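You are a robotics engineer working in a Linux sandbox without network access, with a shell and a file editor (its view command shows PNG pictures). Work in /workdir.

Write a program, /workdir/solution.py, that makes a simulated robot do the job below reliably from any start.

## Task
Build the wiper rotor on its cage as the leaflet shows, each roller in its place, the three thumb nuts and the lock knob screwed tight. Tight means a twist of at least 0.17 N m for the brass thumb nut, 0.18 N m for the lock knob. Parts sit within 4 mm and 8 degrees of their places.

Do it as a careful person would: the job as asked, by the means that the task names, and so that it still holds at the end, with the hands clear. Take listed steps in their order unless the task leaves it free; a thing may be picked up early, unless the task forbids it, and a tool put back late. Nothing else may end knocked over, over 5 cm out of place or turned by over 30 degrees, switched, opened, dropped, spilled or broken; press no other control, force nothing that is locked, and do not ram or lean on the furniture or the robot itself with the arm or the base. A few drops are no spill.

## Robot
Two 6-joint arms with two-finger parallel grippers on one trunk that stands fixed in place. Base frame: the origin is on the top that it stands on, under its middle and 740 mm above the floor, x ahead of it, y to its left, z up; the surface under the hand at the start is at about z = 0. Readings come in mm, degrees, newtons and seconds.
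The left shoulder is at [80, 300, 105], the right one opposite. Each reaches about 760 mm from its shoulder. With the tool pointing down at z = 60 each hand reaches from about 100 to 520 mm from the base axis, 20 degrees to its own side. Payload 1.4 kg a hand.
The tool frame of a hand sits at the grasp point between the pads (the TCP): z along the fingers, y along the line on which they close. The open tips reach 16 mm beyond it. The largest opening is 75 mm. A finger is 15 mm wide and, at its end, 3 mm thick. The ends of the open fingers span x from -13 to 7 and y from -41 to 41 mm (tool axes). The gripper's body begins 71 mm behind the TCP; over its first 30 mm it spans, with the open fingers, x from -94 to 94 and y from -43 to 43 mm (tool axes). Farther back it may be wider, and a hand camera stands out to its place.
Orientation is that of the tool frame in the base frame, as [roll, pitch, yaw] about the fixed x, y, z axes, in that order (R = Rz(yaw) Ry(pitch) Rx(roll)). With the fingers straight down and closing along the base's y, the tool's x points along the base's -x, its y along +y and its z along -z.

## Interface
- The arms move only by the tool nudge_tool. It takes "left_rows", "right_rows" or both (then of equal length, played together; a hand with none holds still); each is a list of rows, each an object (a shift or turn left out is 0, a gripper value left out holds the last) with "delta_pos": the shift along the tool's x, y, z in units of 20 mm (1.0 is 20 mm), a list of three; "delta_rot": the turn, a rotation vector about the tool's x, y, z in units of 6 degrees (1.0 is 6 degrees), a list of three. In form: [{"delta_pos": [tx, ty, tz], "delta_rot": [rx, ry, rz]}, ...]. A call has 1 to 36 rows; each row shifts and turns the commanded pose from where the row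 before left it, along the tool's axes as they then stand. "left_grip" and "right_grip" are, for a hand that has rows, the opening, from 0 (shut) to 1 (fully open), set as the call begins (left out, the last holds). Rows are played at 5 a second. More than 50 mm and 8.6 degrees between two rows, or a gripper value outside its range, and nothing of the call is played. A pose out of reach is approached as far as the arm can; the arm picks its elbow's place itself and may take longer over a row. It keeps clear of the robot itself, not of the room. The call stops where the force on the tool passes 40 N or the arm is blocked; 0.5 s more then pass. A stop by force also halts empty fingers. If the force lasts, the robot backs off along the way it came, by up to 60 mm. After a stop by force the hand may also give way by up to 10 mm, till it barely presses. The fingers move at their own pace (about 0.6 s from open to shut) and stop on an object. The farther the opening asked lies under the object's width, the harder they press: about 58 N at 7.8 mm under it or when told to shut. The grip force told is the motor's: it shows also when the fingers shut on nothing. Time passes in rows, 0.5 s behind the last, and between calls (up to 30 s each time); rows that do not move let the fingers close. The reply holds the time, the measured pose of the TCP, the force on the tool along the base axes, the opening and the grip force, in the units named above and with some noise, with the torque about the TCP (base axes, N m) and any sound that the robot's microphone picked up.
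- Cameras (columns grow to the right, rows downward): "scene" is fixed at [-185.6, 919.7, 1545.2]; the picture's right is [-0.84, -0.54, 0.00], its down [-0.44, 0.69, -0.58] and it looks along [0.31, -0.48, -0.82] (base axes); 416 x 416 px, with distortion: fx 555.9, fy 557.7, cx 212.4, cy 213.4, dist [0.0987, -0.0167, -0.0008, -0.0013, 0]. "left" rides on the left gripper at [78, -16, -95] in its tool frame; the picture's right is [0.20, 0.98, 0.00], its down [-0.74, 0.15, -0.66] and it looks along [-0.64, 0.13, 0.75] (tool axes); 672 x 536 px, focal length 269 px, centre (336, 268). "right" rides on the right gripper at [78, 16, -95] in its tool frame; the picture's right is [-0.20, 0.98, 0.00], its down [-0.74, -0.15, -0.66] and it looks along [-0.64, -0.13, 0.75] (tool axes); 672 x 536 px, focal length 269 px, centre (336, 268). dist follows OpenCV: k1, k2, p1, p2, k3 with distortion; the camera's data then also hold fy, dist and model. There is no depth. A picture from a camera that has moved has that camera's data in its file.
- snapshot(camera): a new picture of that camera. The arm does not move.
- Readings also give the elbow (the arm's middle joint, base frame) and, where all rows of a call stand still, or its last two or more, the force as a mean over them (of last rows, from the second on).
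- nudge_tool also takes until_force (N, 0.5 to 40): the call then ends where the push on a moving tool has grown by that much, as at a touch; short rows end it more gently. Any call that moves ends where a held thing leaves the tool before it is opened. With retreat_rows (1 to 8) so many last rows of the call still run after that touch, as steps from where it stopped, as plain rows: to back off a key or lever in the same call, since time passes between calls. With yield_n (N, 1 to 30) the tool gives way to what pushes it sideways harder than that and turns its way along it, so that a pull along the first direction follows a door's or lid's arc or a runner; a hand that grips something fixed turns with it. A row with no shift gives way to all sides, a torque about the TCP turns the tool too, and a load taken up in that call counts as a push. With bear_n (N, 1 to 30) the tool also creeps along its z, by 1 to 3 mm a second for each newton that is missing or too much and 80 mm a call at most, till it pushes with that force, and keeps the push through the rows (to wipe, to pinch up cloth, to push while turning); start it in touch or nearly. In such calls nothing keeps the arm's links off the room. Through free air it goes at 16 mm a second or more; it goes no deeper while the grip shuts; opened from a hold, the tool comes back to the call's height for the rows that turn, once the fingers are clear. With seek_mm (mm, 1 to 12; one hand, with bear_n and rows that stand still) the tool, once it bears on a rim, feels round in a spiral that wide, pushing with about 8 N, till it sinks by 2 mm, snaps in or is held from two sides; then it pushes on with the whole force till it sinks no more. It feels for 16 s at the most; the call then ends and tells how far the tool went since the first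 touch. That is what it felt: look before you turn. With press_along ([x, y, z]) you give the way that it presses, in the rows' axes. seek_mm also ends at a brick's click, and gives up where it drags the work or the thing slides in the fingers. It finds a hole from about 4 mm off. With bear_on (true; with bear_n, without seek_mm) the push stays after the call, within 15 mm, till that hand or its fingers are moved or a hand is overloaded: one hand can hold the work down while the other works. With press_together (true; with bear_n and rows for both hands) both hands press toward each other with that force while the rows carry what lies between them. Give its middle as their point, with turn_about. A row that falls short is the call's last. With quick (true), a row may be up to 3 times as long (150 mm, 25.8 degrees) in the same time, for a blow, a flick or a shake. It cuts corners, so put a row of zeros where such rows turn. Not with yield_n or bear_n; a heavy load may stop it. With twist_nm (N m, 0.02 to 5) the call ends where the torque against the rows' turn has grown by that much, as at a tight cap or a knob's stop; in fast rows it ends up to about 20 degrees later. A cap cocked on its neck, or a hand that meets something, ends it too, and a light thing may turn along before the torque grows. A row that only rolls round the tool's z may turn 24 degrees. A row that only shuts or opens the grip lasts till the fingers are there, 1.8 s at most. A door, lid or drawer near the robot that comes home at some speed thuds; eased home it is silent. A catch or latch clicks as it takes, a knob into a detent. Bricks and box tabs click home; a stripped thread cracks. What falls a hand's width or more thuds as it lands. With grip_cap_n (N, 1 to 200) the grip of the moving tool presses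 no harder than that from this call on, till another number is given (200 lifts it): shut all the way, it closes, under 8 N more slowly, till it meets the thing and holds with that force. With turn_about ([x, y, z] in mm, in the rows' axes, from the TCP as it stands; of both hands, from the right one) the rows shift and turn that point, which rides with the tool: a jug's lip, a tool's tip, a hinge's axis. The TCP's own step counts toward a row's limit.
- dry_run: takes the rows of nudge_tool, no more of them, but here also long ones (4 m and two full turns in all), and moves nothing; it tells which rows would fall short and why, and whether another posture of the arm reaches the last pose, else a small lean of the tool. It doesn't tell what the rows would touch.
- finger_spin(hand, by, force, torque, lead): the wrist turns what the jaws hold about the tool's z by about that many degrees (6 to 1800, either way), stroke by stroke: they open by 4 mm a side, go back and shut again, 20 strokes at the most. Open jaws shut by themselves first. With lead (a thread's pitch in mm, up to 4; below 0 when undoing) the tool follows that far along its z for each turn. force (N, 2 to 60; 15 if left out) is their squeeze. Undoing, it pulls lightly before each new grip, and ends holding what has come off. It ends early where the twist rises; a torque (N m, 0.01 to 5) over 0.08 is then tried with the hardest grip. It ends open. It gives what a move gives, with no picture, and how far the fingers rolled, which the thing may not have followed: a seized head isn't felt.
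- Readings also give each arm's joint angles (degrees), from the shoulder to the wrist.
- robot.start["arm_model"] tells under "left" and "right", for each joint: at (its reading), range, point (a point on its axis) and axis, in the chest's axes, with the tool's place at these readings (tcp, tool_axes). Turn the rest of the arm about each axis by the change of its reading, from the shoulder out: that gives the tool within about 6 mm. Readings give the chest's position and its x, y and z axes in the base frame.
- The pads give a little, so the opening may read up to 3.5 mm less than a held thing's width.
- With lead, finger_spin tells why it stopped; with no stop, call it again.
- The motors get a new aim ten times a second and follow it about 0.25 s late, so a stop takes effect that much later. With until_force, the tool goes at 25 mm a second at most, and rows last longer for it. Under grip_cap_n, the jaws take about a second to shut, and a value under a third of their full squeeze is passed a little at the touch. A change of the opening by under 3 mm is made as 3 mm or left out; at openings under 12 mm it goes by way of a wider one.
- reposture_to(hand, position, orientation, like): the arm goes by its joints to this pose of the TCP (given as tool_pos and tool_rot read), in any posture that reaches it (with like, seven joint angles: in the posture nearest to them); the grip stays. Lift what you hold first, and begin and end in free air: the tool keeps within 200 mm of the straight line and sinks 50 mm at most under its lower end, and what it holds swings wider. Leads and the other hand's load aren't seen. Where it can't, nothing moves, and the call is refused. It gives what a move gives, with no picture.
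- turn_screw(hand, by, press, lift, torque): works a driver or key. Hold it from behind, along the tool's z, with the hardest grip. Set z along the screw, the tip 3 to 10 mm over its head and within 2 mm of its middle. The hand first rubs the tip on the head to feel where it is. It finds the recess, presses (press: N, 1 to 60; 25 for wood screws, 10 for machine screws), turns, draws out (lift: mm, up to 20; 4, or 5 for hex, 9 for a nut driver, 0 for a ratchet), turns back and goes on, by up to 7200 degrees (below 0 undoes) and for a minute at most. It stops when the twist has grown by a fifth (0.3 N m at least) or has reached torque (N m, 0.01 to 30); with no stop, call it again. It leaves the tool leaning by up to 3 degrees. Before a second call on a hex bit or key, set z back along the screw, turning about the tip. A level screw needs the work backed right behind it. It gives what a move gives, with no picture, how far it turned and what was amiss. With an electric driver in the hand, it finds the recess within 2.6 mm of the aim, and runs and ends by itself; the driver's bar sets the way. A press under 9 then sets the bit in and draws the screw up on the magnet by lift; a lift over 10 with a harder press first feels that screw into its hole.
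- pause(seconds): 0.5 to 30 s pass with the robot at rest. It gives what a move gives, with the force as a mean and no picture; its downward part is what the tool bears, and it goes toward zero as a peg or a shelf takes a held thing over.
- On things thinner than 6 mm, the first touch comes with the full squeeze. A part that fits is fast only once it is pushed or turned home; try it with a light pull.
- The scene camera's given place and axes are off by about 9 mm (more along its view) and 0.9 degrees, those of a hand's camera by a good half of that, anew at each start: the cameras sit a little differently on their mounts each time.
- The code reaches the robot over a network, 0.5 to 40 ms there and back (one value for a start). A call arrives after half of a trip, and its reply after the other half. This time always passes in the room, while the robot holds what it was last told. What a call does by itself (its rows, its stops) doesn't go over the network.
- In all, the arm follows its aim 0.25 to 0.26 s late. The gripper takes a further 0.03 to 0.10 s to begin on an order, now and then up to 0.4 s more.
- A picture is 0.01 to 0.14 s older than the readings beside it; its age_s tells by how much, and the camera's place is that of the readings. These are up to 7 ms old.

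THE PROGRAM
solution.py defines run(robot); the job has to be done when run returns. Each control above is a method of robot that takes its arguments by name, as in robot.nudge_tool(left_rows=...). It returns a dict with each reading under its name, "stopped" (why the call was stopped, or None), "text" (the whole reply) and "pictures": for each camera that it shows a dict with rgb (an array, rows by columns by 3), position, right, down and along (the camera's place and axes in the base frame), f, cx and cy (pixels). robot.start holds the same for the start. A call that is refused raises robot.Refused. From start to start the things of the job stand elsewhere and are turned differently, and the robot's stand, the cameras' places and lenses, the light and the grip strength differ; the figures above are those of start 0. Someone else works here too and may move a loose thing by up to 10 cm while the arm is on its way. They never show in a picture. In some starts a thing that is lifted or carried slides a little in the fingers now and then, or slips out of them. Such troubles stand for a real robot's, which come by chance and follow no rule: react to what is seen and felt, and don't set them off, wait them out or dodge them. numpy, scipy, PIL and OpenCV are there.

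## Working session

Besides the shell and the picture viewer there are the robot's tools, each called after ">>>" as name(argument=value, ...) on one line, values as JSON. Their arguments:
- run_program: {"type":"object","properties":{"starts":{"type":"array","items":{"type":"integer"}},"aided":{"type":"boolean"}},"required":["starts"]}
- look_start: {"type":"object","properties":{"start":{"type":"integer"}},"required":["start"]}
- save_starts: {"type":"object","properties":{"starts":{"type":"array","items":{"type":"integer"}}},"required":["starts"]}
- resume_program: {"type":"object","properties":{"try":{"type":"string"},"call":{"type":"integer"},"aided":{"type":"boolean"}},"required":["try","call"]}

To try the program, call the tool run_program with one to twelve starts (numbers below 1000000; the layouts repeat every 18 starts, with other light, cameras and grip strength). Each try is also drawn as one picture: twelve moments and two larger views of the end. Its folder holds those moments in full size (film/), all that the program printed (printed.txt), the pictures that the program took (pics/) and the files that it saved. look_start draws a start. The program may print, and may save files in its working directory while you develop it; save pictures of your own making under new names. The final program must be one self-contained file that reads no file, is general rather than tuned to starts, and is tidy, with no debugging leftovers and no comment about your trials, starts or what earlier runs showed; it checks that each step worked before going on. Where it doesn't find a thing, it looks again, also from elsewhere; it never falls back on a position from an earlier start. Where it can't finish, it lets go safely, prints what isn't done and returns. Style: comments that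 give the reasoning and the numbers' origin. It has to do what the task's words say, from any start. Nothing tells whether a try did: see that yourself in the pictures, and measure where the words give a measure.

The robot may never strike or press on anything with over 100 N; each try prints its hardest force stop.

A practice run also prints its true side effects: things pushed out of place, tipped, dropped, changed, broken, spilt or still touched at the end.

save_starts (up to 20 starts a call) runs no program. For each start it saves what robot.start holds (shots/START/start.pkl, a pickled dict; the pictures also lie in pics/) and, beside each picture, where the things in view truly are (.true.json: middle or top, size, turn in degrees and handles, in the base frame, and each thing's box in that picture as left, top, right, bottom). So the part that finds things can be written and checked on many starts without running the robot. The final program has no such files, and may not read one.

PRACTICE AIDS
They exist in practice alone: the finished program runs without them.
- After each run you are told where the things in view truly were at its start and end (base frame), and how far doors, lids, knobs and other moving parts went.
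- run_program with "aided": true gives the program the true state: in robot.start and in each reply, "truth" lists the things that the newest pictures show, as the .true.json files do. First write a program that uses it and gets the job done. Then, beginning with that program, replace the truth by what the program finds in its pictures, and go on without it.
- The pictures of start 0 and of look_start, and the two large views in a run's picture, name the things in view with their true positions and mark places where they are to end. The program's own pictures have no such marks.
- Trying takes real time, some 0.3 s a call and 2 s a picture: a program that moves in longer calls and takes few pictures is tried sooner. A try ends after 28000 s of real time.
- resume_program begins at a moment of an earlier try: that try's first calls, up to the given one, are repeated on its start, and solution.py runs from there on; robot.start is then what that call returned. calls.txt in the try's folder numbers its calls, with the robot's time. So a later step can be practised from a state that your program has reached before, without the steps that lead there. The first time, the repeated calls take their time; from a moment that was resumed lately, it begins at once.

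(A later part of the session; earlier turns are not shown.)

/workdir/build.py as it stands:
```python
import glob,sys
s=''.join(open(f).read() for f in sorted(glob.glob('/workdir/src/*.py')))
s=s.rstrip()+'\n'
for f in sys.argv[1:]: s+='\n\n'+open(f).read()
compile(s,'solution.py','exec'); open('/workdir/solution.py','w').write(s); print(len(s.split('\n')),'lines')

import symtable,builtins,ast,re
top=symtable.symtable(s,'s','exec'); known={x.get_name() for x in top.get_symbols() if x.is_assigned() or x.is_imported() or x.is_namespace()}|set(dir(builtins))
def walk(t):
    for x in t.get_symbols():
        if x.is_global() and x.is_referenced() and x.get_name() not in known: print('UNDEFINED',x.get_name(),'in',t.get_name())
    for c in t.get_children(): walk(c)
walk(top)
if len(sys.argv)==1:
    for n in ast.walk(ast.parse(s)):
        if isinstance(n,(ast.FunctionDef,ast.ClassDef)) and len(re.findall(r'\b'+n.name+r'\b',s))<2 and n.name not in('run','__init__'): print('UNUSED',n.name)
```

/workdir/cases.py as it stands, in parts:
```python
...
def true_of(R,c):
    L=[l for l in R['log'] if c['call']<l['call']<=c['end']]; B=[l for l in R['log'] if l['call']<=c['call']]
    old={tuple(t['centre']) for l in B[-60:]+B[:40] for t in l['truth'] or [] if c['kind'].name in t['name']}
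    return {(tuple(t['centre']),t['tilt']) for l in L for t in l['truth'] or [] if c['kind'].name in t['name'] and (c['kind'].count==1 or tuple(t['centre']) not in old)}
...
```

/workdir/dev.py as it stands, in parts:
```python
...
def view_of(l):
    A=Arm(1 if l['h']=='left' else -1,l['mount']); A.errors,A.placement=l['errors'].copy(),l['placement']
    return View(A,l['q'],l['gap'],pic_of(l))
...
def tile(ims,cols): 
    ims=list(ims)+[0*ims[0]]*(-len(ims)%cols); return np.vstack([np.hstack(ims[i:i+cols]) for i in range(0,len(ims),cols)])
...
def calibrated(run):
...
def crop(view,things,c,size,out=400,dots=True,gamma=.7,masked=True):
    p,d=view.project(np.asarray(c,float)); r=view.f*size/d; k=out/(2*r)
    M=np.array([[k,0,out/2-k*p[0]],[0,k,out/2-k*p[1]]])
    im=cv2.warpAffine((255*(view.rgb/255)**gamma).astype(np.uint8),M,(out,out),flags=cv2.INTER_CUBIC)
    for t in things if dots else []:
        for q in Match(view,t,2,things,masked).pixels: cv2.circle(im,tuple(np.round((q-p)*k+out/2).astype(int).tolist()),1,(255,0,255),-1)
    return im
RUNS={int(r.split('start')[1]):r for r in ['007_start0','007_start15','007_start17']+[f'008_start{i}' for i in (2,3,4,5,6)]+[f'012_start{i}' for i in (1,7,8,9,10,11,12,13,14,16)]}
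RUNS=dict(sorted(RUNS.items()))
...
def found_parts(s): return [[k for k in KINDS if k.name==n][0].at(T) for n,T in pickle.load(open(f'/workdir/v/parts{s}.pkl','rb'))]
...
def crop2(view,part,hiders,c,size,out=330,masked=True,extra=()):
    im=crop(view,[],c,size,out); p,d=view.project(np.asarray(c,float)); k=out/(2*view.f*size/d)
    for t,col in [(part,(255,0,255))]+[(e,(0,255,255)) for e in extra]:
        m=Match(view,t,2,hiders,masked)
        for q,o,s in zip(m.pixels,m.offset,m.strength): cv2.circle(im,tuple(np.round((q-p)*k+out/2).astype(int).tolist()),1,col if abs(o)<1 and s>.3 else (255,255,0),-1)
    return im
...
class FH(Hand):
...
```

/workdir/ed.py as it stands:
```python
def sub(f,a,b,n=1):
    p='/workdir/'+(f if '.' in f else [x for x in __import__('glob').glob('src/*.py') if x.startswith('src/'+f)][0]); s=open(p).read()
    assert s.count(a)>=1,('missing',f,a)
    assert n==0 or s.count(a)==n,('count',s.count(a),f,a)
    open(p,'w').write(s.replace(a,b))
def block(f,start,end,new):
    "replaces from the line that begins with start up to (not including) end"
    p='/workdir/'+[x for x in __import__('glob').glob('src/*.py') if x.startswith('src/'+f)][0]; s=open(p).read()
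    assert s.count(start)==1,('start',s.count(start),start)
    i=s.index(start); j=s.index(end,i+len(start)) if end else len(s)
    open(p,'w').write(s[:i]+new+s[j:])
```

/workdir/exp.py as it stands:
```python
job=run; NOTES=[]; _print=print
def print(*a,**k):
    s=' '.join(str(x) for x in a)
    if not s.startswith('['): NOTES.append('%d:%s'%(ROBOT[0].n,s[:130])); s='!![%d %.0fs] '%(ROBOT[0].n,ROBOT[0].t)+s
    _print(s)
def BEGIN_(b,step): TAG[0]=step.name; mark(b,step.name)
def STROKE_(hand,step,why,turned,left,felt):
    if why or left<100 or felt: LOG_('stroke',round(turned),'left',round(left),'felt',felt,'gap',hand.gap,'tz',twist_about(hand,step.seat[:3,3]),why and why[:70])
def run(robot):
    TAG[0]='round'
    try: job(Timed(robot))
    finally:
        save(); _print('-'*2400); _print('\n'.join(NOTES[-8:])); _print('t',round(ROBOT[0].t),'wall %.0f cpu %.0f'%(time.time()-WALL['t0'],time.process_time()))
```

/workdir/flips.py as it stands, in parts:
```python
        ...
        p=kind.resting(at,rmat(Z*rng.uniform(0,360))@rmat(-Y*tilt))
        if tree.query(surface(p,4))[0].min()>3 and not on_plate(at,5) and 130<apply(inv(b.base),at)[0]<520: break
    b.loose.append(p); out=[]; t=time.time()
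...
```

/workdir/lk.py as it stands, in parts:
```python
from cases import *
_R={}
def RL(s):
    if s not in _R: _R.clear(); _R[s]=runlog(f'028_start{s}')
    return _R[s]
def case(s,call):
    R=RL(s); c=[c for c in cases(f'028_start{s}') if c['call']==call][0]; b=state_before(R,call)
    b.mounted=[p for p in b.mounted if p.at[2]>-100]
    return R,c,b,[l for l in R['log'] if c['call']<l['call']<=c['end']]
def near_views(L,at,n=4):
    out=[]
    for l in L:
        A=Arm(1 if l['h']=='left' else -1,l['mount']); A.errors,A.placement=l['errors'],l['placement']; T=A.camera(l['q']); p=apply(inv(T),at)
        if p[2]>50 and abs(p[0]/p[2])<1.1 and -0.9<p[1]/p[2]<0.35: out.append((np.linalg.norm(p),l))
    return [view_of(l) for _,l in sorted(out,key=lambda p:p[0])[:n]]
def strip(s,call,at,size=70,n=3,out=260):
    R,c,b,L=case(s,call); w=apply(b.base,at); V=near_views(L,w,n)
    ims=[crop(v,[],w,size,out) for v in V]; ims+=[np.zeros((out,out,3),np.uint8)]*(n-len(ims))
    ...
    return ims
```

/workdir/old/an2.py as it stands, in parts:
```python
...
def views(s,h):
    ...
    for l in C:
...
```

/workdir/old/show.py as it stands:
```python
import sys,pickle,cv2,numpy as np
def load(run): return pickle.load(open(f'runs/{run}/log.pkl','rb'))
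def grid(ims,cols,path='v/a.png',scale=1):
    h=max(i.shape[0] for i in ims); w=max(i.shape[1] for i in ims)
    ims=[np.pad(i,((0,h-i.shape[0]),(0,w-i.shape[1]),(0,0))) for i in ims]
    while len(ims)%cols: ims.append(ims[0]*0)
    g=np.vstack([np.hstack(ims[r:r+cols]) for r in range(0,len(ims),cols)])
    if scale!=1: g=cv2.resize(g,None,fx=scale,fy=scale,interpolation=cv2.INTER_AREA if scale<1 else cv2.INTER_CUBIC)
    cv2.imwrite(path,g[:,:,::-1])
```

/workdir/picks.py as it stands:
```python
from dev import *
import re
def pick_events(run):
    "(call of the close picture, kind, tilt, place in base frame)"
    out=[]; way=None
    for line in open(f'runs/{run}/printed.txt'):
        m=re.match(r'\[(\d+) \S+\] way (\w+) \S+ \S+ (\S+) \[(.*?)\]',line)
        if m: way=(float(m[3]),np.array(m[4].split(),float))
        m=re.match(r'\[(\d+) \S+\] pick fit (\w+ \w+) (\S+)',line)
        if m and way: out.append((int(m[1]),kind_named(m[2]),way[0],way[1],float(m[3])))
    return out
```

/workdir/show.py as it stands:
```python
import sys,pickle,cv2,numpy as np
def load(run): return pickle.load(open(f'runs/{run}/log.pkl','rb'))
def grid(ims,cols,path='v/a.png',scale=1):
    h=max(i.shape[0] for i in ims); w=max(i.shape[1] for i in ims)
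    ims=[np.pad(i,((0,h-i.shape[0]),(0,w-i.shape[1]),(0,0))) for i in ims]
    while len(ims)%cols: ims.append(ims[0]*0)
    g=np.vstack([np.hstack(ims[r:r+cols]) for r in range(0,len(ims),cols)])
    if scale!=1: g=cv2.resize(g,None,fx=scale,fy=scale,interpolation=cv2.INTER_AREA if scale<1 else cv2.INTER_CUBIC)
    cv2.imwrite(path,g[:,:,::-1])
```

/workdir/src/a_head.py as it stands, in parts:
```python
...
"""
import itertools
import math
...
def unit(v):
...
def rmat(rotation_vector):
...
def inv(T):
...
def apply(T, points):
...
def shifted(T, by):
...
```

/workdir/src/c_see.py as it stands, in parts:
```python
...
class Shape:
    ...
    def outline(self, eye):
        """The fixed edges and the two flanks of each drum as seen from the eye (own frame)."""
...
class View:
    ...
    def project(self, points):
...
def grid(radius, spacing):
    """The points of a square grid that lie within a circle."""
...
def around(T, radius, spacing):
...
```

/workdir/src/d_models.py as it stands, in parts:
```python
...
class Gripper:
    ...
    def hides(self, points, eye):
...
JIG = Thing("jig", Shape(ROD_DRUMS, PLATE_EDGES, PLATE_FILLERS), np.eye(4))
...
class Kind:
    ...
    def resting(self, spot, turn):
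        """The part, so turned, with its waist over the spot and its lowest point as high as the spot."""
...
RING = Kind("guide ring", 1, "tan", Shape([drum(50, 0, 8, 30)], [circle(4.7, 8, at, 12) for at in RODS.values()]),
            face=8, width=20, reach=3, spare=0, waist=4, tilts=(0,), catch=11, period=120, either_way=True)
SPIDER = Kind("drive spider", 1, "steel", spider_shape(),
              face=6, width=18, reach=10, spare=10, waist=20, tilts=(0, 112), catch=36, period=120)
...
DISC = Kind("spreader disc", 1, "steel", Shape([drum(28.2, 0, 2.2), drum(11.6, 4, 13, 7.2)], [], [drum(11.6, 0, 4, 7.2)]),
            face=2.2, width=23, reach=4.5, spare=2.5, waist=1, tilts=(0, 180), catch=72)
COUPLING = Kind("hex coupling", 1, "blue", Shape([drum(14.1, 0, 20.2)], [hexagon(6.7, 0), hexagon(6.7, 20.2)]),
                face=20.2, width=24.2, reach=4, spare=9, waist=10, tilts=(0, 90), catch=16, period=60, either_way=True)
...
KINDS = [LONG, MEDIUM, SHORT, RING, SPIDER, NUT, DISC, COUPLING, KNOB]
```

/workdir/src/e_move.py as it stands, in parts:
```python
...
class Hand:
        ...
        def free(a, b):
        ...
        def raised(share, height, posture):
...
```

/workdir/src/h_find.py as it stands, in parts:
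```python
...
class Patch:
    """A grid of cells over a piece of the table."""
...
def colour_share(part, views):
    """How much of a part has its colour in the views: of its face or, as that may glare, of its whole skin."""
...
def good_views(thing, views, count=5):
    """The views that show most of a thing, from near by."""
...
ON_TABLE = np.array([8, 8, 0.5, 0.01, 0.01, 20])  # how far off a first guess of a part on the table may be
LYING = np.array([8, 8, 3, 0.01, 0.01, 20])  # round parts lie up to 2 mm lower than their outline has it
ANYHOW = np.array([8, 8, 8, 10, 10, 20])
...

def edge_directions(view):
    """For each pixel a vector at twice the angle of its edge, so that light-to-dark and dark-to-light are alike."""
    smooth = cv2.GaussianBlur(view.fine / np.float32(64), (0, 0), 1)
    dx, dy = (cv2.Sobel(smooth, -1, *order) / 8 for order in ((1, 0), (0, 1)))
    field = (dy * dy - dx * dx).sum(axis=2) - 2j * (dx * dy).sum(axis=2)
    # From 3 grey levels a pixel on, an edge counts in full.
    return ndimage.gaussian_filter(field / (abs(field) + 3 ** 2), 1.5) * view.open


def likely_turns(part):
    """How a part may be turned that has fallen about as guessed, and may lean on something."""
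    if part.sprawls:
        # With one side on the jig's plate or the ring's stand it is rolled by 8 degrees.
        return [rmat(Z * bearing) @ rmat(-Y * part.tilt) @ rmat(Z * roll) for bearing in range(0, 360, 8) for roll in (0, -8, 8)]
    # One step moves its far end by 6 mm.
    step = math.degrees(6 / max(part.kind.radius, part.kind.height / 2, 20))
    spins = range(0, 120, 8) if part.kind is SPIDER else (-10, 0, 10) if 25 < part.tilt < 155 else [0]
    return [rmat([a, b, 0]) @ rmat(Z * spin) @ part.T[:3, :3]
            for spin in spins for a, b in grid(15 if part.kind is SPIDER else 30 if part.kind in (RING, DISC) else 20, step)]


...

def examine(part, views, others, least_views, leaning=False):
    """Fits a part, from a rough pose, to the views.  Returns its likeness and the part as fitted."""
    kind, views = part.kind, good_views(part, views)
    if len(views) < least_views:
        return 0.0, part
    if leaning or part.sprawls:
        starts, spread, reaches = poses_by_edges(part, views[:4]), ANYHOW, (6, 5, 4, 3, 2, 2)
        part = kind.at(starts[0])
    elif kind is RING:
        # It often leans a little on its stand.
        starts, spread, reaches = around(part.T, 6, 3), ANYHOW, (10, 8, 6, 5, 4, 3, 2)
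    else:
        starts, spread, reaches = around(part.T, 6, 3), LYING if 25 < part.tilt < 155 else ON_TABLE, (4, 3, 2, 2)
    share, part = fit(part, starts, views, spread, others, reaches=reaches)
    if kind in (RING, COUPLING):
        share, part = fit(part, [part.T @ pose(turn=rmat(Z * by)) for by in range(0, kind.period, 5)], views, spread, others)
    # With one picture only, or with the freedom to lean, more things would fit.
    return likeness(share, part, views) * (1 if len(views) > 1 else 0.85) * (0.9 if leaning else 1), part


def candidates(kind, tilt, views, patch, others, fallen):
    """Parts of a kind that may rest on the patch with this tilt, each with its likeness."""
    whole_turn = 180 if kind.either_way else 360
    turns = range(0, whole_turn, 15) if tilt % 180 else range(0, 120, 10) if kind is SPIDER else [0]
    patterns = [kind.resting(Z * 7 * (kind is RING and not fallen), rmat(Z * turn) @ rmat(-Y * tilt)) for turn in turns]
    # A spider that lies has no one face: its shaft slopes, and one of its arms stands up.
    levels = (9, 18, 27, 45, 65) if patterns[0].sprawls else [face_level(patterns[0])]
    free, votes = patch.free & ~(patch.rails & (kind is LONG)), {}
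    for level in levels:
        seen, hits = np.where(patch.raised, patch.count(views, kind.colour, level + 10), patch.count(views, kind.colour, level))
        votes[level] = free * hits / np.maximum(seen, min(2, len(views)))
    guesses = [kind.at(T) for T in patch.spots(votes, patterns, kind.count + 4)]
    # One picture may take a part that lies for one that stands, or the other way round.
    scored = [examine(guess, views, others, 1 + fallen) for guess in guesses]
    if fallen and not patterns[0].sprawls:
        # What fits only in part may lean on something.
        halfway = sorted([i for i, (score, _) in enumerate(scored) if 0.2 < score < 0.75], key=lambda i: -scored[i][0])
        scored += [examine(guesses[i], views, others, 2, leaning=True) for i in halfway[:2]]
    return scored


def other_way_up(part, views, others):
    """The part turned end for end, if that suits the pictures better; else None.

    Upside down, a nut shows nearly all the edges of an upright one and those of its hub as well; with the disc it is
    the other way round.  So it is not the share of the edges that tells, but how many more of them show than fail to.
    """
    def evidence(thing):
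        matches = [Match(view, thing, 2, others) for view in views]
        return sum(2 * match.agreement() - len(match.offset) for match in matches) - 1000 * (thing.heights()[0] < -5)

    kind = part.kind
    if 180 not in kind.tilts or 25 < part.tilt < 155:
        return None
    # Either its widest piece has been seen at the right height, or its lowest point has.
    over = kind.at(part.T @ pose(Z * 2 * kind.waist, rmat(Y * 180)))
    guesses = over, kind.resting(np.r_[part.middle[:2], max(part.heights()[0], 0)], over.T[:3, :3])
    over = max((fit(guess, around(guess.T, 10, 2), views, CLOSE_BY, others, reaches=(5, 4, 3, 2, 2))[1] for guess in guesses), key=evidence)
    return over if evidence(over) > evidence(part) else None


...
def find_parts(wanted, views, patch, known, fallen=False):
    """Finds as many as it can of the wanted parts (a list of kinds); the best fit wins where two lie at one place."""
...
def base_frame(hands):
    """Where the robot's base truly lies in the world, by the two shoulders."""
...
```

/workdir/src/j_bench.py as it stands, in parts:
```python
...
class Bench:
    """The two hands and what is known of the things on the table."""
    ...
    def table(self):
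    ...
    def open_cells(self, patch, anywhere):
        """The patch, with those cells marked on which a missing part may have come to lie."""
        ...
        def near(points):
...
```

```bash
cd /workdir; cat src/c_see.py
```

```text
# ---------------------------------------------------------------- shapes and their edges in pictures


def circle(radius, z, at=(0, 0), count=None):
    """Points on a level circle, each with its tangent (rows of six numbers)."""
    count = count or int(np.clip(radius * 2, 8, 48))
    a = (np.arange(count) + 0.5) * 2 * np.pi / count
    return np.c_[at[0] + radius * np.cos(a), at[1] + radius * np.sin(a), np.full(count, z), -np.sin(a), np.cos(a), 0 * a]


def segment(a, b, count):
    a, b = np.asarray(a, float), np.asarray(b, float)
    t = (np.arange(count)[:, None] + 1) / (count + 1)
    return np.c_[a + t * (b - a), np.tile(unit(b - a), (count, 1))]


def polygon(corners, z, spacing):
    corners = np.c_[corners, np.full(len(corners), z)]
    return np.vstack([segment(a, b, max(2, int(np.linalg.norm(b - a) / spacing)))
                      for a, b in zip(corners, np.roll(corners, -1, axis=0))])


def drum(radius, bottom, top, bore=0.0, at=(0, 0)):
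    return [at[0], at[1], radius, bottom, top, bore]


class Shape:
    """A body made of upright cylinders ("drums"), with further edges and cylinders that only hide things."""

    def __init__(self, drums=(), edges=(), fillers=()):
        self.drums = np.reshape(drums, (-1, 6)).astype(float)
        self.solids = np.reshape(list(drums) + list(fillers), (-1, 6)).astype(float)
        edges = list(edges)
        for x, y, radius, bottom, top, bore in self.drums:
            edges += [circle(r, z, (x, y)) for r in (radius, bore) if r for z in (bottom, top)]
        self.edges = np.vstack(edges)

    def outline(self, eye):
        """The fixed edges and the two flanks of each drum as seen from the eye (own frame)."""
        rows = [self.edges]
        for x, y, radius, bottom, top, _ in self.drums:
            away = math.hypot(eye[0] - x, eye[1] - y)
            if away > radius and top - bottom > 5:
                facing, half = heading(eye - [x, y, 0]), math.degrees(math.acos(radius / away))
                for bearing in (facing - half, facing + half):
                    foot = polar(radius, bearing) + [x, y, 0]
                    rows.append(segment(foot + Z * bottom, foot + Z * top, int(np.clip((top - bottom) / 3, 3, 16))))
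        return np.vstack(rows)

    def hides(self, points, eye):
        """Whether the body lies between each point and the eye.  It is shrunk a little, to spare its own edges."""
        x, y, radius, bottom, top, bore = self.solids.T
        ray = (eye - points)[:, :, None] + 1e-9
        ox, oy = points[:, 0:1] - x, points[:, 1:2] - y
        a = ray[:, 0] ** 2 + ray[:, 1] ** 2
        b = ox * ray[:, 0] + oy * ray[:, 1]
        c = ox ** 2 + oy ** 2
        root = np.sqrt(np.maximum(b * b - a * (c - (radius - 0.3) ** 2), 0))
        low, high = (bottom + 0.3 - points[:, 2:3]) / ray[:, 2], (top - 0.3 - points[:, 2:3]) / ray[:, 2]
        enter = np.maximum(np.maximum((-b - root) / a, np.minimum(low, high)), 0)
        leave = np.minimum(np.minimum((-b + root) / a, np.maximum(low, high)), 1)
        through_bore = np.maximum((a * enter + 2 * b) * enter, (a * leave + 2 * b) * leave) + c < (bore + 0.3) ** 2
        return ((leave > enter) & ~(through_bore & (bore > 0))).any(axis=1)


class Thing:
    def __init__(self, kind, shape, T):
        self.kind, self.shape, self.T = kind, shape, T

    @property
    def at(self):
        return self.T[:3, 3]

    def ball(self):
        """The middle and the radius of a ball that holds all of it."""
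        solids = self.shape.solids
        middle = (solids[:, 3].min() + solids[:, 4].max()) / 2
        return apply(self.T, Z * middle), math.hypot((np.hypot(*solids[:, :2].T) + solids[:, 2]).max(), solids[:, 4].max() - middle)

    def hides(self, points, eye):
        back = inv(self.T)
        return self.shape.hides(apply(back, points), apply(back, eye))


# The mat covers most of each picture.  Each picture is scaled so that the mat takes this colour, which
# takes out the camera's gain and colour cast.
MAT_COLOUR = np.array([83, 118, 100], np.float32)
# The ranges of redness, blueness and lightness (see View) that each material showed under many lights.
COLOURS = {"mat": [(-0.48, -0.22), (-0.28, -0.04), (-0.9, 0.5)],
           "white": [(-0.14, 0.1), (-0.17, 0.1), (0.05, 9)],
           "steel": [(-0.14, 0.1), (-0.14, 0.1), (-0.45, 9)],
           "black": [(-0.2, 0.1), (-0.13, 0.1), (-9, 0.1)],
           "brown": [(0.1, 0.55), (-0.5, -0.1), (-9, 0.15)],
           "tan": [(0.02, 0.22), (-0.42, -0.14), (-0.1, 9)],
           "brass": [(-0.3, 0.4), (-9, -0.42), (-9, 9)],
           "blue": [(-9, -0.12), (0.12, 9), (-9, 9)],
           "grey": [(-0.17, 0.17), (-0.2, 0.2), (-9, 9)],
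           "red dot": [(0.6, 9), (-0.3, 0.3), (-9, 9)],
           "yellow dot": [(0.05, 0.45), (-9, -0.55), (0.05, 9)]}


class View:
    """One picture of a hand's camera, with the readings at which it was taken."""

    def __init__(self, arm, q, gap, picture):
        self.arm, self.q, self.gap = arm, q, gap
        rgb = np.asarray(picture["rgb"], np.float32)
        # Many views are kept at a time, so they are packed: grey levels in 64ths, and one bit for each colour.
        self.fine = (64 * rgb).astype(np.int16)
        self.colours = np.zeros(rgb.shape[:2], np.uint16)
        self.size = np.array(rgb.shape[1::-1])
        self.f = picture["f"]
        self.centre = np.array([picture["cx"], picture["cy"]]) - 0.5
        smooth = cv2.GaussianBlur(rgb, (0, 0), 0.7) + 4
        few = smooth[::3, ::3].reshape(-1, 3)
        green = few[(few[:, 1] > 1.2 * few[:, 0]) & (few[:, 1] > 1.03 * few[:, 2]) & (few[:, 1] > 40)]
        self.mat = np.median(green, axis=0) if len(green) > 300 else MAT_COLOUR
        logs = np.log(smooth * (MAT_COLOUR / self.mat))
        # Redness and blueness are log ratios to green and so do not change in a shadow; lightness is 0 for the mat.
        red, blue, light = logs[..., 0] - logs[..., 1], logs[..., 2] - logs[..., 1], logs[..., 1] - math.log(MAT_COLOUR[1])
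        for bit, (colour, ranges) in enumerate(COLOURS.items()):
            mask = np.all([(low < value) & (value < high) for value, (low, high) in zip((red, blue, light), ranges)], axis=0)
            if colour in ("tan", "brass"):
                # A face that is overexposed turns pale yellow.
                mask |= (rgb[..., 0] > 245) & (blue < -0.1)
            self.colours[mask] += 1 << bit
        self.update()

    def coloured(self, colour):
        return (self.colours >> list(COLOURS).index(colour) & 1).astype(np.uint8)

    def update(self, slack=np.zeros(6)):
        """Takes the camera's pose from the arm's present calibration; slack is what this one picture adds."""
        self.slack = slack
        self.T = twisted(self.arm.camera(self.q), slack)
        self.open = np.ones(self.colours.shape, np.uint8)
        for corners in gripper_outline(self.gap) + [box((14, -94), (-64, 64), (-66, -125))]:
            pixels, _ = self.project(apply(self.tool, corners))
            cv2.fillConvexPoly(self.open, cv2.convexHull(np.round(pixels).astype(np.int32)), 0)
        self.open = cv2.erode(self.open, np.ones((5, 5), np.uint8), borderValue=0)

    @property
    def eye(self):
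        return self.T[:3, 3]

    @property
    def tool(self):
        return self.T @ inv(self.arm.mount())

    def project(self, points):
        local = (points - self.eye) @ self.T[:3, :3]
        return local[..., :2] / np.maximum(local[..., 2:], 5) * self.f + self.centre, local[..., 2]

    def rays(self, pixels):
        flat = (np.asarray(pixels, float) - self.centre) / self.f
        return np.concatenate([flat, np.ones(flat.shape[:-1] + (1,))], axis=-1) @ self.T[:3, :3].T

    def on_level(self, pixels, z):
        """Where the pixels' rays meet the height z; rays that do not go down end far away."""
        rays = self.rays(pixels)
        return self.eye + rays * (z - self.eye[2]) / np.minimum(rays[..., 2:], -1e-3)

    def shows(self, points):
        pixels, depth = self.project(points)
        return ((pixels > 3) & (pixels < self.size - 4)).all(axis=-1) & (depth > 20)

    def locate(self, points):
        """The pixel (row, column) of each point, and whether it is in the picture and clear of the gripper."""
        pixels, depth = self.project(points)
        column, row = np.moveaxis(np.clip(np.round(pixels), 0, self.size - 1).astype(int), -1, 0)
        return (row, column), (self.open[row, column] > 0) & (depth > 20)


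class Match:
    """The edges of a thing, each paired with the nearest strong edge of a picture within reach (pixels)."""

    def __init__(self, view, thing, reach, others=(), masked=True):
        rows = thing.shape.outline(apply(inv(thing.T), view.eye))
        points, tangents = apply(thing.T, rows[:, :3]), rows[:, 3:] @ thing.T[:3, :3].T
        # What is in or at the camera's own hand is not "masked": the outline of the fingers does not hide it.
        keep = np.flatnonzero(view.locate(points)[1] if masked else view.shows(points))
        for other in [thing] + [o for o in others if o is not thing and in_the_way(o, thing, view.eye)]:
            keep = keep[~other.hides(points[keep], view.eye)]
        points, tangents = points[keep], tangents[keep]
        pixels, depth = view.project(points)
        along = unit(view.project(points + 0.1 * tangents)[0] - pixels)
        across = along[:, ::-1] * [1, -1]
        self.points, self.pixels, self.reach = points, pixels, reach
        self.offset, self.strength = self.search(view, pixels, along, across, reach)
        # How the edge moves across itself in the picture when its point moves in the world.
        flat = (pixels - view.centre) / view.f
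        local = np.c_[across, -(across * flat).sum(axis=1)] * (view.f / depth)[:, None]
        self.gradient = local @ view.T[:3, :3].T
        self.outward = np.sign((across * (pixels - view.project(thing.ball()[0])[0])).sum(axis=1))

    @staticmethod
    def search(view, pixels, along, across, reach):
        if not len(pixels):
            return np.zeros(0), np.zeros(0)
        steps = np.arange(-reach - 1, reach + 1.01, 0.5)
        profile = 0
        for aside in (-0.7, 0, 0.7):
            grid = ((pixels + aside * along)[:, None] + steps[:, None] * across[:, None]).astype(np.float32)
            profile = profile + cv2.remap(view.fine, grid[..., 0], grid[..., 1], cv2.INTER_CUBIC,
                                          borderMode=cv2.BORDER_REPLICATE) / np.float32(3 * 64)
        # Grey levels tell how plain an edge is.  But a lens blurs light, not grey levels (gamma 2.2), which moves
        # the steepest point to the dark side; shading on round parts moves it back.  A power of 1.7 suits both.
        contrast, slope = (np.linalg.norm(p[:, 2:] - p[:, :-2], axis=2) for p in (profile, np.maximum(profile, 0) ** 1.7))
        contrast = contrast[:, 1:-1] * (MAT_COLOUR[1] / view.mat[1])
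        before, here, after, steps = slope[:, :-2], slope[:, 1:-1], slope[:, 2:], steps[2:-2]
        # A contrast of 40 grey levels a pixel is a plain edge; a stronger one farther off is no better.
        score = (here >= before) * (here >= after) * np.minimum(contrast, 40) * np.exp(-0.5 * (steps / (0.6 * reach)) ** 2)
        best = np.arange(len(pixels)), score.argmax(axis=1)
        a, b, c = before[best], here[best], after[best]
        offset = steps[best[1]] + np.clip(0.25 * (a - c) / np.minimum(a - 2 * b + c, -1e-6), -0.5, 0.5)
        return offset, np.where((score[best] > 0) & (contrast[best] > 7), np.minimum(contrast[best] / 30, 1), 0)

    def weights(self):
        """Far pairs count less (Cauchy).  Neighbouring pairs share their errors, so all count as 25 at most."""
        noise = max(0.4, self.reach / 5)
        w = self.strength / (1 + (self.offset / (1.2 * noise)) ** 2)
        return w * min(1, 25 / (w.sum() + 1e-9)) / noise ** 2

    def rows(self, about):
        """The change of each edge's place for a twist of the thing about a point."""
        return np.c_[self.gradient, np.radians(np.cross(self.points - about, self.gradient))]

    def agreement(self, within=1.0):
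        """How many of the edges that should show do show where they should (weak ones count less)."""
        return float((np.minimum(2 * self.strength, 1) * (abs(self.offset) < within)).sum())


def in_the_way(other, thing, eye):
    """A quick test whether the other thing could hide some of this one."""
    (a, size_a), (b, size_b) = other.ball(), thing.ball()
    wide = [math.degrees(math.asin(min(1, size / np.linalg.norm(at - eye)))) for at, size in ((a, size_a), (b, size_b))]
    return angle(a - eye, b - eye) < sum(wide)


class Equations:
    """Weighted least squares, gathered term by term."""

    def __init__(self, count):
        self.H, self.g = np.zeros((count, count)), np.zeros(count)

    def add(self, index, rows, wanted, weights):
        weighted = rows.T * weights
        self.H[np.ix_(index, index)] += weighted @ rows
        self.g[index] += weighted @ wanted

    def add_edges(self, index, rows, match):
        """Blur and shading swell or shrink a thing's whole outline by 0.3 pixels or so; that is left free."""
        weights = match.weights()
        self.add(index, rows, match.offset, weights)
        swell = weights * match.outward
        self.add(index, (swell @ rows)[None], np.array([swell @ match.offset]), -1 / (weights.sum() + 0.3 ** -2))

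    def expect(self, index, wanted, spread):
        self.add(index, np.eye(len(index)), wanted, 1 / np.asarray(spread, float) ** 2)

    def solve(self):
        return np.linalg.solve(self.H, self.g)


def share_of(matches, within):
    """The share of the edges that agree with the pictures.  A few may do so by chance, so fewer than 25 count as 25."""
    return sum(match.agreement(within) for match in matches) / max(sum(len(match.offset) for match in matches), 25)


def fit(part, starts, views, spread, others, axes=np.eye(3), masked=True, reaches=(4, 3, 2, 2)):
    """Fits a part to its edges in the views.  Returns the share of them that then agree, and the part as fitted.

    The spread (a twist, in the given axes) says how far it may be from where it is thought to be.  Round parts
    have many edges side by side, and a fit can catch on the wrong ones; so it is begun from the four most
    promising of the poses in "starts".
    """
    index, to_axes = np.arange(6), np.kron(np.eye(2), axes.T)

    def promise(T):
        return share_of([Match(view, part.kind.at(T), 3, others, masked) for view in views[:3]], 2)

    def refined(T):
        for reach in reaches:
            equations = Equations(6)
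            equations.add(index, to_axes, to_axes @ between(T, part.T), np.asarray(spread, float) ** -2)
            matches = [Match(view, part.kind.at(T), reach, others, masked) for view in views]
            for match in matches:
                equations.add_edges(index, match.rows(T[:3, 3]), match)
            T = twisted(T, equations.solve())
        return share_of(matches, 1), part.kind.at(T)

    return max(map(refined, sorted(starts, key=promise, reverse=True)[:4]), key=lambda pair: pair[0])


def grid(radius, spacing):
    """The points of a square grid that lie within a circle."""
    steps = np.arange(-(radius // spacing), radius // spacing + 1) * spacing
    return [(a, b) for a in steps for b in steps if math.hypot(a, b) <= radius + 0.1]


def around(T, radius, spacing):
    return [shifted(T, [x, y, 0]) for x, y in grid(radius, spacing)]
```

```bash
cd /workdir; export OMP_NUM_THREADS=1; cat > t5.py <<'E'
from lk import *
ims=[]
for s,call in ((54,989),(55,905)):
    R,c,b,L=case(s,call); tr=list(true_of(R,c)); print(s,tr)
    at=np.array(tr[0][0]); w=apply(b.base,at); V=near_views(L,w,4)
    best=None
    for turn in range(0,180,15):
        g=COUPLING.resting(w*[1,1,0],rmat(Z*turn)@rmat(-Y*90))
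        sc,p=examine(g,V,[JIG],2)
        if best is None or sc>best[0]: best=(sc,p)
    sc,p=best; gv=good_views(p,V); print(sc,colour_share(p,gv),apply(inv(b.base),p.middle),len(gv),[round(np.linalg.norm(v.eye-w)) for v in gv])
    ims+=[crop2(v,p,[JIG],p.middle,32,300) for v in V]+[crop(v,[],p.middle,32,300) for v in V]
put(tile(ims,4))
E
python3 t5.py
```

```text
54 [((400.0, -412.0, 12.0), 90)]
0.1262807507766304 0.42436974789915966 [ 396.67 -411.57   15.8 ] 3 [199, 260, 328]
55 [((227.0, 76.0, 12.0), 90)]
0.8803141327713067 0.9375 [223.05  74.45  13.91] 4 [217, 241, 257, 360]
```

View /workdir/v/a.png

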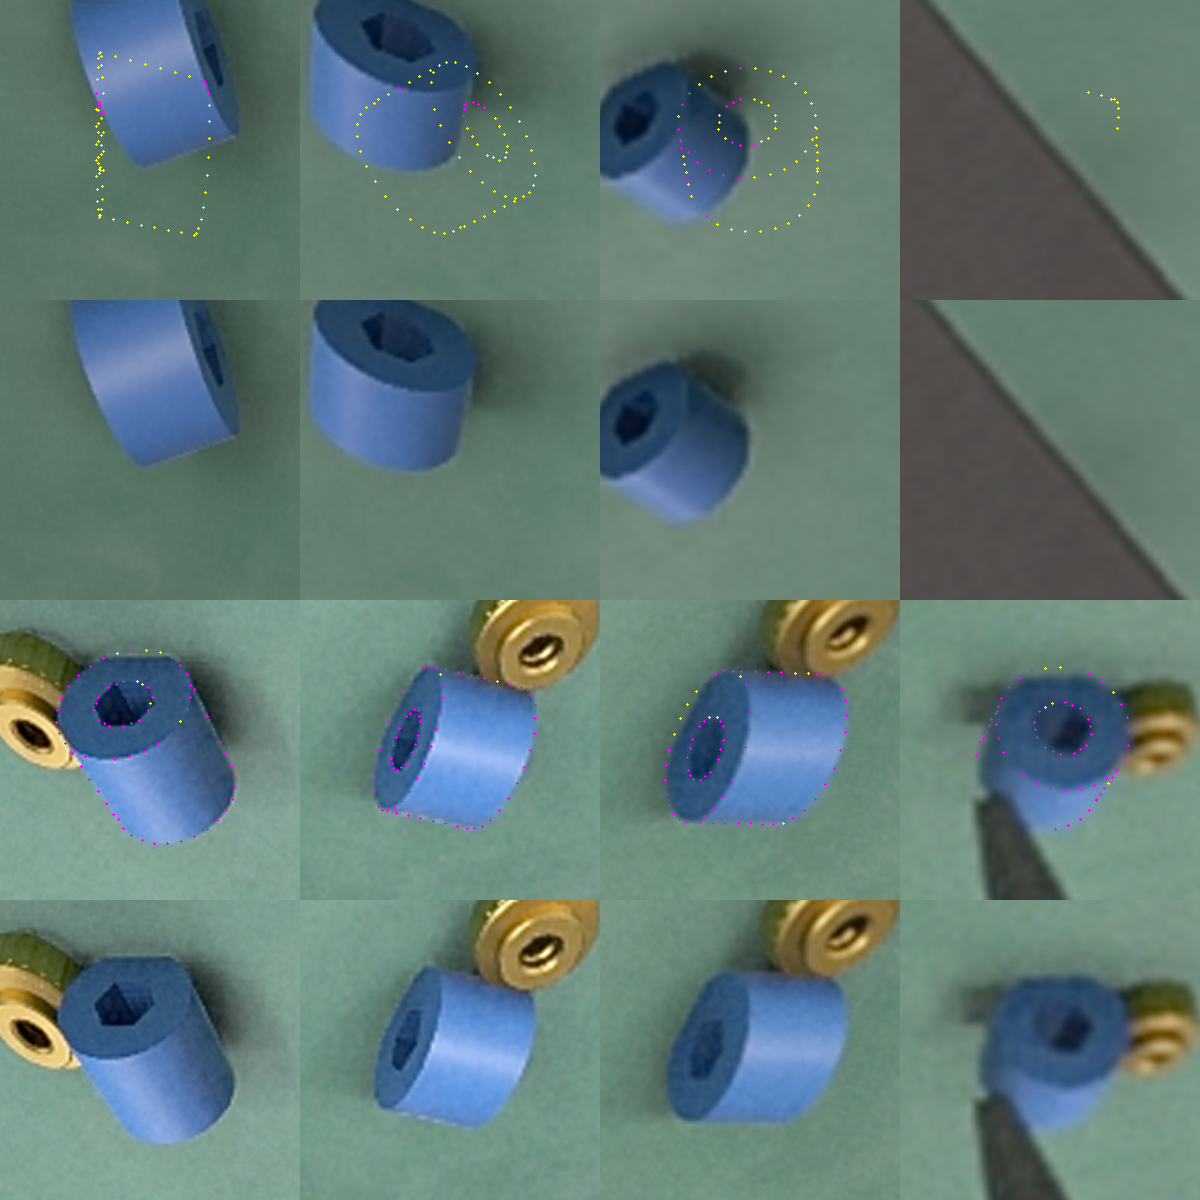

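```bash
cd /workdir; export OMP_NUM_THREADS=1; cat > t5.py <<'E'
from lk import *
for s,call in ((54,989),(55,905)):
    R,c,b,L=case(s,call); tr=list(true_of(R,c))
    at=np.array(tr[0][0]); w=apply(b.base,at); V=[view_of(l) for l in L[:9]]
    print(s,len(L),at,[(p.kind.name[:5],apply(inv(b.base),p.middle).round()) for p in b.loose if np.linalg.norm(p.middle-w)<80])
    b.loose=[p for p in b.loose if p.kind is not COUPLING]
    P=b.open_cells(Patch(w-250,w+250),False); print('free',P.free[P.near(w,15)].mean(),'raised',P.raised[P.near(w,15)].mean())
    for tilt in (0,90):
        for sc,p in candidates(COUPLING,tilt,V,P,[JIG]+b.loose+b.mounted,True): print(tilt,round(sc,2),apply(inv(b.base),p.middle).round(),round(p.tilt),len(good_views(p,V)))
E
python3 t5.py; cat v/rep_lost1.txt
```

```text
54 20 [ 400. -412.   12.] [('thumb', array([ 350., -459.,    9.]))]
free 1.0 raised 0.0
0 0.41 [ 384. -419.   10.] 0 5
0 0.36 [ 383. -418.   12.] 11 5
90 0.37 [ 381. -418.   15.] 90 5
90 0.33 [ 381. -418.   14.] 72 5
55 24 [227.  76.  12.] [('thumb', array([199.,  73.,   6.]))]
free 1.0 raised 0.0
0 0.39 [224.  70.  10.] 0 5
0 0.0 [-23. 146.  10.] 0 1
0 0.0 [-23.  83.  10.] 0 1
0 0.0 [-23. 116.  10.] 0 1
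0 0.35 [220.  74.  15.] 17 3
90 0.44 [226.  77.  14.] 90 3
90 0.0 [-23. 146.  14.] 90 1
90 0.0 [-23.  77.  14.] 90 1
90 0.0 [-23. 116.  14.] 90 1
90 0.39 [221.  74.  15.] 71 3
```

```bash
cd /workdir; export OMP_NUM_THREADS=1; cat > e.py <<'E'
from ed import *
block('h','def likely_turns(part):','def examine(','''def leaning_turns(part):
    """How a part may be turned that has fallen about as guessed, and leans on something."""
    # One step moves its far end by 6 mm.
    step = math.degrees(6 / max(part.kind.radius, part.kind.height / 2, 20))
    spins = range(0, 120, 8) if part.kind is SPIDER else (-10, 0, 10) if part.lies else [0]
    return [rmat([a, b, 0]) @ rmat(Z * spin) @ part.T[:3, :3]
            for spin in spins for a, b in grid(15 if part.kind is SPIDER else 30 if part.kind in (RING, DISC) else 20, step)]


def lying_turns(part):
    """How a part may be turned that lies.  With one side on the jig's plate or the ring's stand, the spider is rolled by 8 degrees."""
    return [rmat(Z * bearing) @ rmat(-Y * part.tilt) @ rmat(Z * roll)
            for bearing in range(0, 180 if part.kind.either_way else 360, 8) for roll in ((0, -8, 8) if part.sprawls else [0])]


def poses_by_edges(part, turns, views):
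    """The poses, near a rough one and with one of the turns, in which a part's edges best run along those of the pictures."""
    reach = 36 if part.sprawls else min(part.kind.size * 0.6, 24)
    shifts = np.array([[x, y, z] for x, y in grid(reach, 3) for z in ((0, 6) if part.sprawls else (0, 5, 11))])
    scored = []
    for turn in turns:
        turned, agreements = part.kind.resting(part.middle * [1, 1, 0], turn), []
        for view in views:
            rows = part.shape.outline(apply(inv(turned.T), view.eye))[::3]
            rows = rows[~turned.hides(apply(turned.T, rows[:, :3]), view.eye)]
            points = apply(turned.T, rows[:, :3])
            along = unit(view.project(points + 0.1 * rows[:, 3:] @ turn.T)[0] - view.project(points)[0]) @ [1, 1j]
            x, y, depth = (((points - view.eye) @ view.T[:3, :3]).T[:, None].astype(np.float32)
                           + (shifts @ view.T[:3, :3]).T[..., None].astype(np.float32))
            column, row = (np.clip(a / depth * view.f + middle + 0.5, 0, size - 1).astype(int)
                           for a, middle, size in zip((x, y), view.centre.tolist(), view.size.tolist()))
            agreements.append((edge_directions(view)[row, column] * np.conj(along ** 2).astype(np.complex64)).real)
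        score = np.hstack(agreements).mean(axis=1)
        scored.append((score.max(), shifted(turned.T, shifts[score.argmax()])))
    return [T for _, T in sorted(scored, key=lambda pair: -pair[0])[:8]]


''')
sub('h','def edge_directions(view):','@functools.lru_cache(12)\ndef edge_directions(view):')
sub('a','import itertools','import functools\nimport itertools')
sub('h','''    if leaning or part.sprawls:
        starts, spread, reaches = poses_by_edges(part, views[:4]), ANYHOW, (6, 5, 4, 3, 2, 2)
        part = kind.at(starts[0])
''','''    if leaning or part.lies:
        # Seen from above, a short part that lies is nearly square; only its edges tell which way it points.
        starts = poses_by_edges(part, leaning_turns(part) if leaning else lying_turns(part), views[:4])
        part, spread, reaches = kind.at(starts[0]), ANYHOW if leaning or part.sprawls else LYING, (6, 5, 4, 3, 2, 2)
''')
sub('h',"around(part.T, 6, 3), LYING if 25 < part.tilt < 155 else ON_TABLE, (4, 3, 2, 2)","around(part.T, 6, 3), ON_TABLE, (4, 3, 2, 2)")
sub('h',"or 25 < part.tilt < 155:","or part.lies:")
sub('h',"examine(guesses[i], views, others, 2, leaning=True)","examine(scored[i][1] if guesses[i].lies else guesses[i], views, others, 2, leaning=True)")
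sub('d','''    @property
    def sprawls(self):''','''    @property
    def lies(self):
        return 25 <= self.tilt < 155

    @property
    def sprawls(self):''')
E
python3 e.py; python3 t5.py; cat v/rep_lost1.txt
```

```text
54 20 [ 400. -412.   12.] [('thumb', array([ 350., -459.,    9.]))]
free 1.0 raised 0.0
0 0.41 [ 384. -419.   10.] 0 5
0 0.36 [ 383. -418.   12.] 11 5
90 0.86 [ 382. -418.   14.] 90 5
55 24 [227.  76.  12.] [('thumb', array([199.,  73.,   6.]))]
free 1.0 raised 0.0
0 0.39 [224.  70.  10.] 0 5
0 0.0 [-23. 146.  10.] 0 1
0 0.0 [-23.  83.  10.] 0 1
0 0.0 [-23. 116.  10.] 0 1
0 0.35 [220.  74.  15.] 17 3
90 0.86 [223.  74.  14.] 90 3
90 0.0 [-23. 146.  14.] 90 1
90 0.0 [-23.  77.  14.] 90 1
90 0.0 [-23. 116.  14.] 90 1
57 743 spreader LOST 24/28 short  0.93 [221, 280, 9]t90 short  0.62 [243, 255, 8]t89 gone ['shor', 'shor'] | [143, 111, 7]t180 64s
58 162 guide ri LOST 6/22 guide  0.77 [394, -225, 15]t12 gone [] | [393, -223, 14]t12 6s
58 508 thumb nu LOST 6/21 short  0.58 [358, 226, 12]t90 thumb  0.56 [619, 22, 7]t180 gone ['shor', 'guid'] | 16s
```

```bash
cd /workdir; export OMP_NUM_THREADS=1; sed -i 's/not on_plate(at,5)/not (abs(at[0])<85 and abs(at[1])<90)/' flips.py; timeout 280 python3 flips.py 1 5 spider:112; cat v/rep_lost1.txt
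```

```text
8 spider:112 [195. -19.] [relay  r5 p60 [187.  -3.]t112->[185. 120.]t14] r5 9s
9 spider:112 [ 383. -406.] [relay  r4 p60 [ 395. -392.]t112->[ 265. -561.]t14] r5 4s
6 spider:112 [ 477. -336.] [relay  r4 p60 [ 496. -338.]t112->[ 407. -484.]t14] r5 5s
7 spider:112 [ 235. -249.] [relay  r-46 p15 [ 216. -252.]t112->[190.  61.]t112] [relay  l4 p60 [190.  61.]t112->[345.  79.]t14] r3 17s
15 spider:112 [347. -67.] [relay  l5 p60 [340. -84.]t112->[346. 463.]t14] l5 14s
57 743 spreader LOST 24/28 short  0.93 [221, 280, 9]t90 short  0.62 [243, 255, 8]t89 gone ['shor', 'shor'] | [143, 111, 7]t180 64s
58 162 guide ri LOST 6/22 guide  0.77 [394, -225, 15]t12 gone [] | [393, -223, 14]t12 6s
58 508 thumb nu LOST 6/21 short  0.58 [358, 226, 12]t90 thumb  0.56 [619, 22, 7]t180 gone ['shor', 'guid'] | 16s
58 583 thumb nu LOST 6/27 guide  0.79 [269, -198, 16]t12 thumb  0.55 [352, -83, 22]t90 gone ['shor', 'guid'] | 22s
```

```bash
cd /workdir; export OMP_NUM_THREADS=1; cat finds.py; timeout 200 python3 plan_all.py 3 ; cat v/rep_lost1.txt | tail -n +5
```

```text
# replays the searches of runs: python3 finds.py run...
from picks import *
import dev
dev.LOG_=lambda *a:None
def events(run):
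    out=[]; step=None; lines=open(f'runs/{run}/printed.txt').read().split('-----')[0].split('\n'); cur=None
    for line in lines:
        m=re.match(r'!!\[(\d+) \S+\] (?:Trouble with|While lowering) the (\w+ \w+).*(TEST DROP|left the tool|slipped)',line)
        if m: cur=[int(m[1]),kind_named(m[2]),None]; out.append(cur)
        m=re.match(r'\[(\d+) \S+\] way',line)
        if m and cur and cur[2] is None: cur[2]=int(m[1])
    return out
if __name__=='__main__':
  for run in sys.argv[1:]:
    R=runlog(run); E=events(run)
    if not E: continue
    b=bench_at(R); ground=b.ground
    if ground is None:
        A,V=replay(run,('round',)); ground=ground_points(V['left']+V['right'],b.table(),b.loose); del V
    for c0,kind,c1 in E:
        b=state_before(R,c0); b.ground=ground; L=[l for l in R['log'] if c0<l['call']<=(c1 or 1e9)][:20]
        k=max(k for k in R['marks'] if k!='fixed' and k<=c0); P=[e for e in pick_events(run) if k<e[0]<c0]
        w=apply(b.base,P[0][3]); gone=min([p for p in b.loose if p.kind is kind],key=lambda p:np.linalg.norm(p.at-w),default=None)
        if gone: b.loose.remove(gone)
        b.missing=lambda:[kind] if len(b.loose)==n else []
        n=len(b.loose); t=time.time(); used=0
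        for l in L:
            b.views.append(view_of(l)); used+=1
            if used>3 and used<10 and b.find_in(Patch(b.views[3].tool[:3,3]-330,b.views[3].tool[:3,3]+330)): break
        else: b.find_in(b.table())
        tr={(tuple(t['centre']),t['tilt']) for l in L for t in l['truth'] or [] if kind.name in t['name'] and t['centre'][2]<40 and not any(np.linalg.norm((apply(b.base,t['centre'])-p.at)[:2])<14 for p in b.loose[:n]+b.mounted)}
        print(run[4:],c0,kind.name,used,'/',len(L),[(round(p.score,2),np.round(apply(inv(b.base),p.middle)).astype(int).tolist(),round(p.tilt)) for p in b.loose[n:]],'true',tr,round(time.time()-t),flush=True)
3 l-1 l-0 l0 l3 l2 l3 l-9 l5 l3 l4 l1 l1 l2 r-1 r-6 (r55:40) l-0 (l42:132) r2 (r42:136) l-1 l-2 l-1 (l55:120) 115s 1230
58 1349 hex coup LOST 21/21 guide  0.79 [269, -199, 15]t12 gone ['shor', 'guid'] | [249, -431, 12]t90 65s
58 1559 lock kno LOST 20/20 guide  0.78 [268, -198, 15]t12 thumb  0.62 [344, -74, 21]t90 short  0.58 [326, -71, 19]t90 lock k 0.81 [110, -337, 7]t180 gone ['shor', 'guid', 'thum'] | 60s
61 157 guide ri LOST 6/21 guide  0.79 [369, -210, 20]t17 gone [] | [376, -206, 18]t17 5s
61 938 spreader LOST 6/37 short  0.75 [304, -199, 21]t0 spread 0.72 [364, -211, 12]t21 thumb  0.65 [319, -183, 21]t18 gone ['shor', 'thum'] | [371, -209, 16]t21 24s
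```

```bash
cd /workdir; export OMP_NUM_THREADS=1; cat > t6.py <<'E'
from dev import *
for s in map(int,sys.argv[1:]):
    A,V=calibrated(RUNS[s]); b=Bench.__new__(Bench); b.hands=[FH(h,A[h]) for h in ('left','right')]; b.base=base_frame(b.hands); t=time.time()
    F=find_parts([k for k in KINDS for _ in range(k.count)],V['left']+V['right'],b.table(),[]); O=found_parts(s)
    print(s,len(F),len(O),'min score %.2f'%min(p.score for p in F),'max diff %.1f'%max(min(np.linalg.norm(p.at-o.at) for o in O if o.kind is p.kind) for p in F),'%.0fs'%(time.time()-t),flush=True)
E
python3 t6.py 0 5 9 13; cat v/rep_lost1.txt | tail -n +9; python3 rep.py 0 2 lost
```

```text
0 20 20 min score 0.87 max diff 1.0 15s
5 20 20 min score 0.85 max diff 1.5 15s
9 20 20 min score 0.83 max diff 1.8 13s
13 20 20 min score 0.86 max diff 1.0 15s
61 1188 hex coup LOST 24/24 thumb  0.62 [320, -183, 22]t16 short  0.74 [304, -199, 22]t0 gone ['shor', 'thum'] | [273, -393, 12]t90 55s
54 111 short ro LOST 6/20 short  0.80 [507, 33, 11]t90 gone [] | [514, 41, 9]t90 10s
54 181 guide ri LOST 6/25 guide  0.75 [427, -198, 18]t15 gone [] | [439, -190, 17]t15 6s
54 411 drive sp LOST 6/22 drive  0.61 [389, -283, 31]t0 gone [] | [410, -280, 49]t0 19s
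54 767 spreader LOST 6/26 medium 0.79 [242, 13, 10]t90 spread 0.64 [212, 47, 13]t180 gone ['medi'] | [219, 48, 7]t180 11s
54 989 hex coup LOST 6/20 hex co 0.91 [382, -418, 14]t90 gone [] | [400, -412, 12]t90 4s
54 1135 lock kno LOST 6/19 lock k 0.67 [259, -212, 16]t179 gone [] | 12s
55 189 drive sp LOST 22/22 gone [] | [396, -167, 19]t106 105s
55 905 hex coup LOST 6/24 hex co 0.85 [223, 74, 14]t90 gone [] | [227, 76, 12]t90 3s
```

```bash
cd /workdir; for r in runs/027_* runs/026_*; do echo $r $(tail -1 $r/printed.txt) $(stat -c %y $r/printed.txt | cut -c12-19); done; du -sh runs; df -h /workdir | tail -1; python3 build.py hooks.py exp.py; cp -r src old/src_029
```

```text
runs/027_start38 t 2013 wall 3259 cpu 331 07:18:22
runs/027_start39 t 2325 wall 3734 cpu 296 07:26:19
runs/027_start40 t 2693 wall 3934 cpu 441 07:29:39
runs/027_start41 t 1577 wall 2540 cpu 394 07:06:21
runs/027_start42 t 2065 wall 3517 cpu 255 07:22:17
runs/027_start43 t 2784 wall 4013 cpu 499 07:30:31
runs/027_start45 t 2842 wall 4442 cpu 406 07:37:40
runs/027_start46 t 2166 wall 3624 cpu 289 07:24:02
runs/026_start37 t 741 wall 1206 cpu 73 06:10:38
runs/026_start47 t 471 wall 731 cpu 75 06:02:44
runs/026_start50 t 482 wall 727 cpu 66 06:02:39
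9.5G	runs
/dev/vda        252G   12G   71G  14% /
2529 lines
UNDEFINED STATE in restore
```

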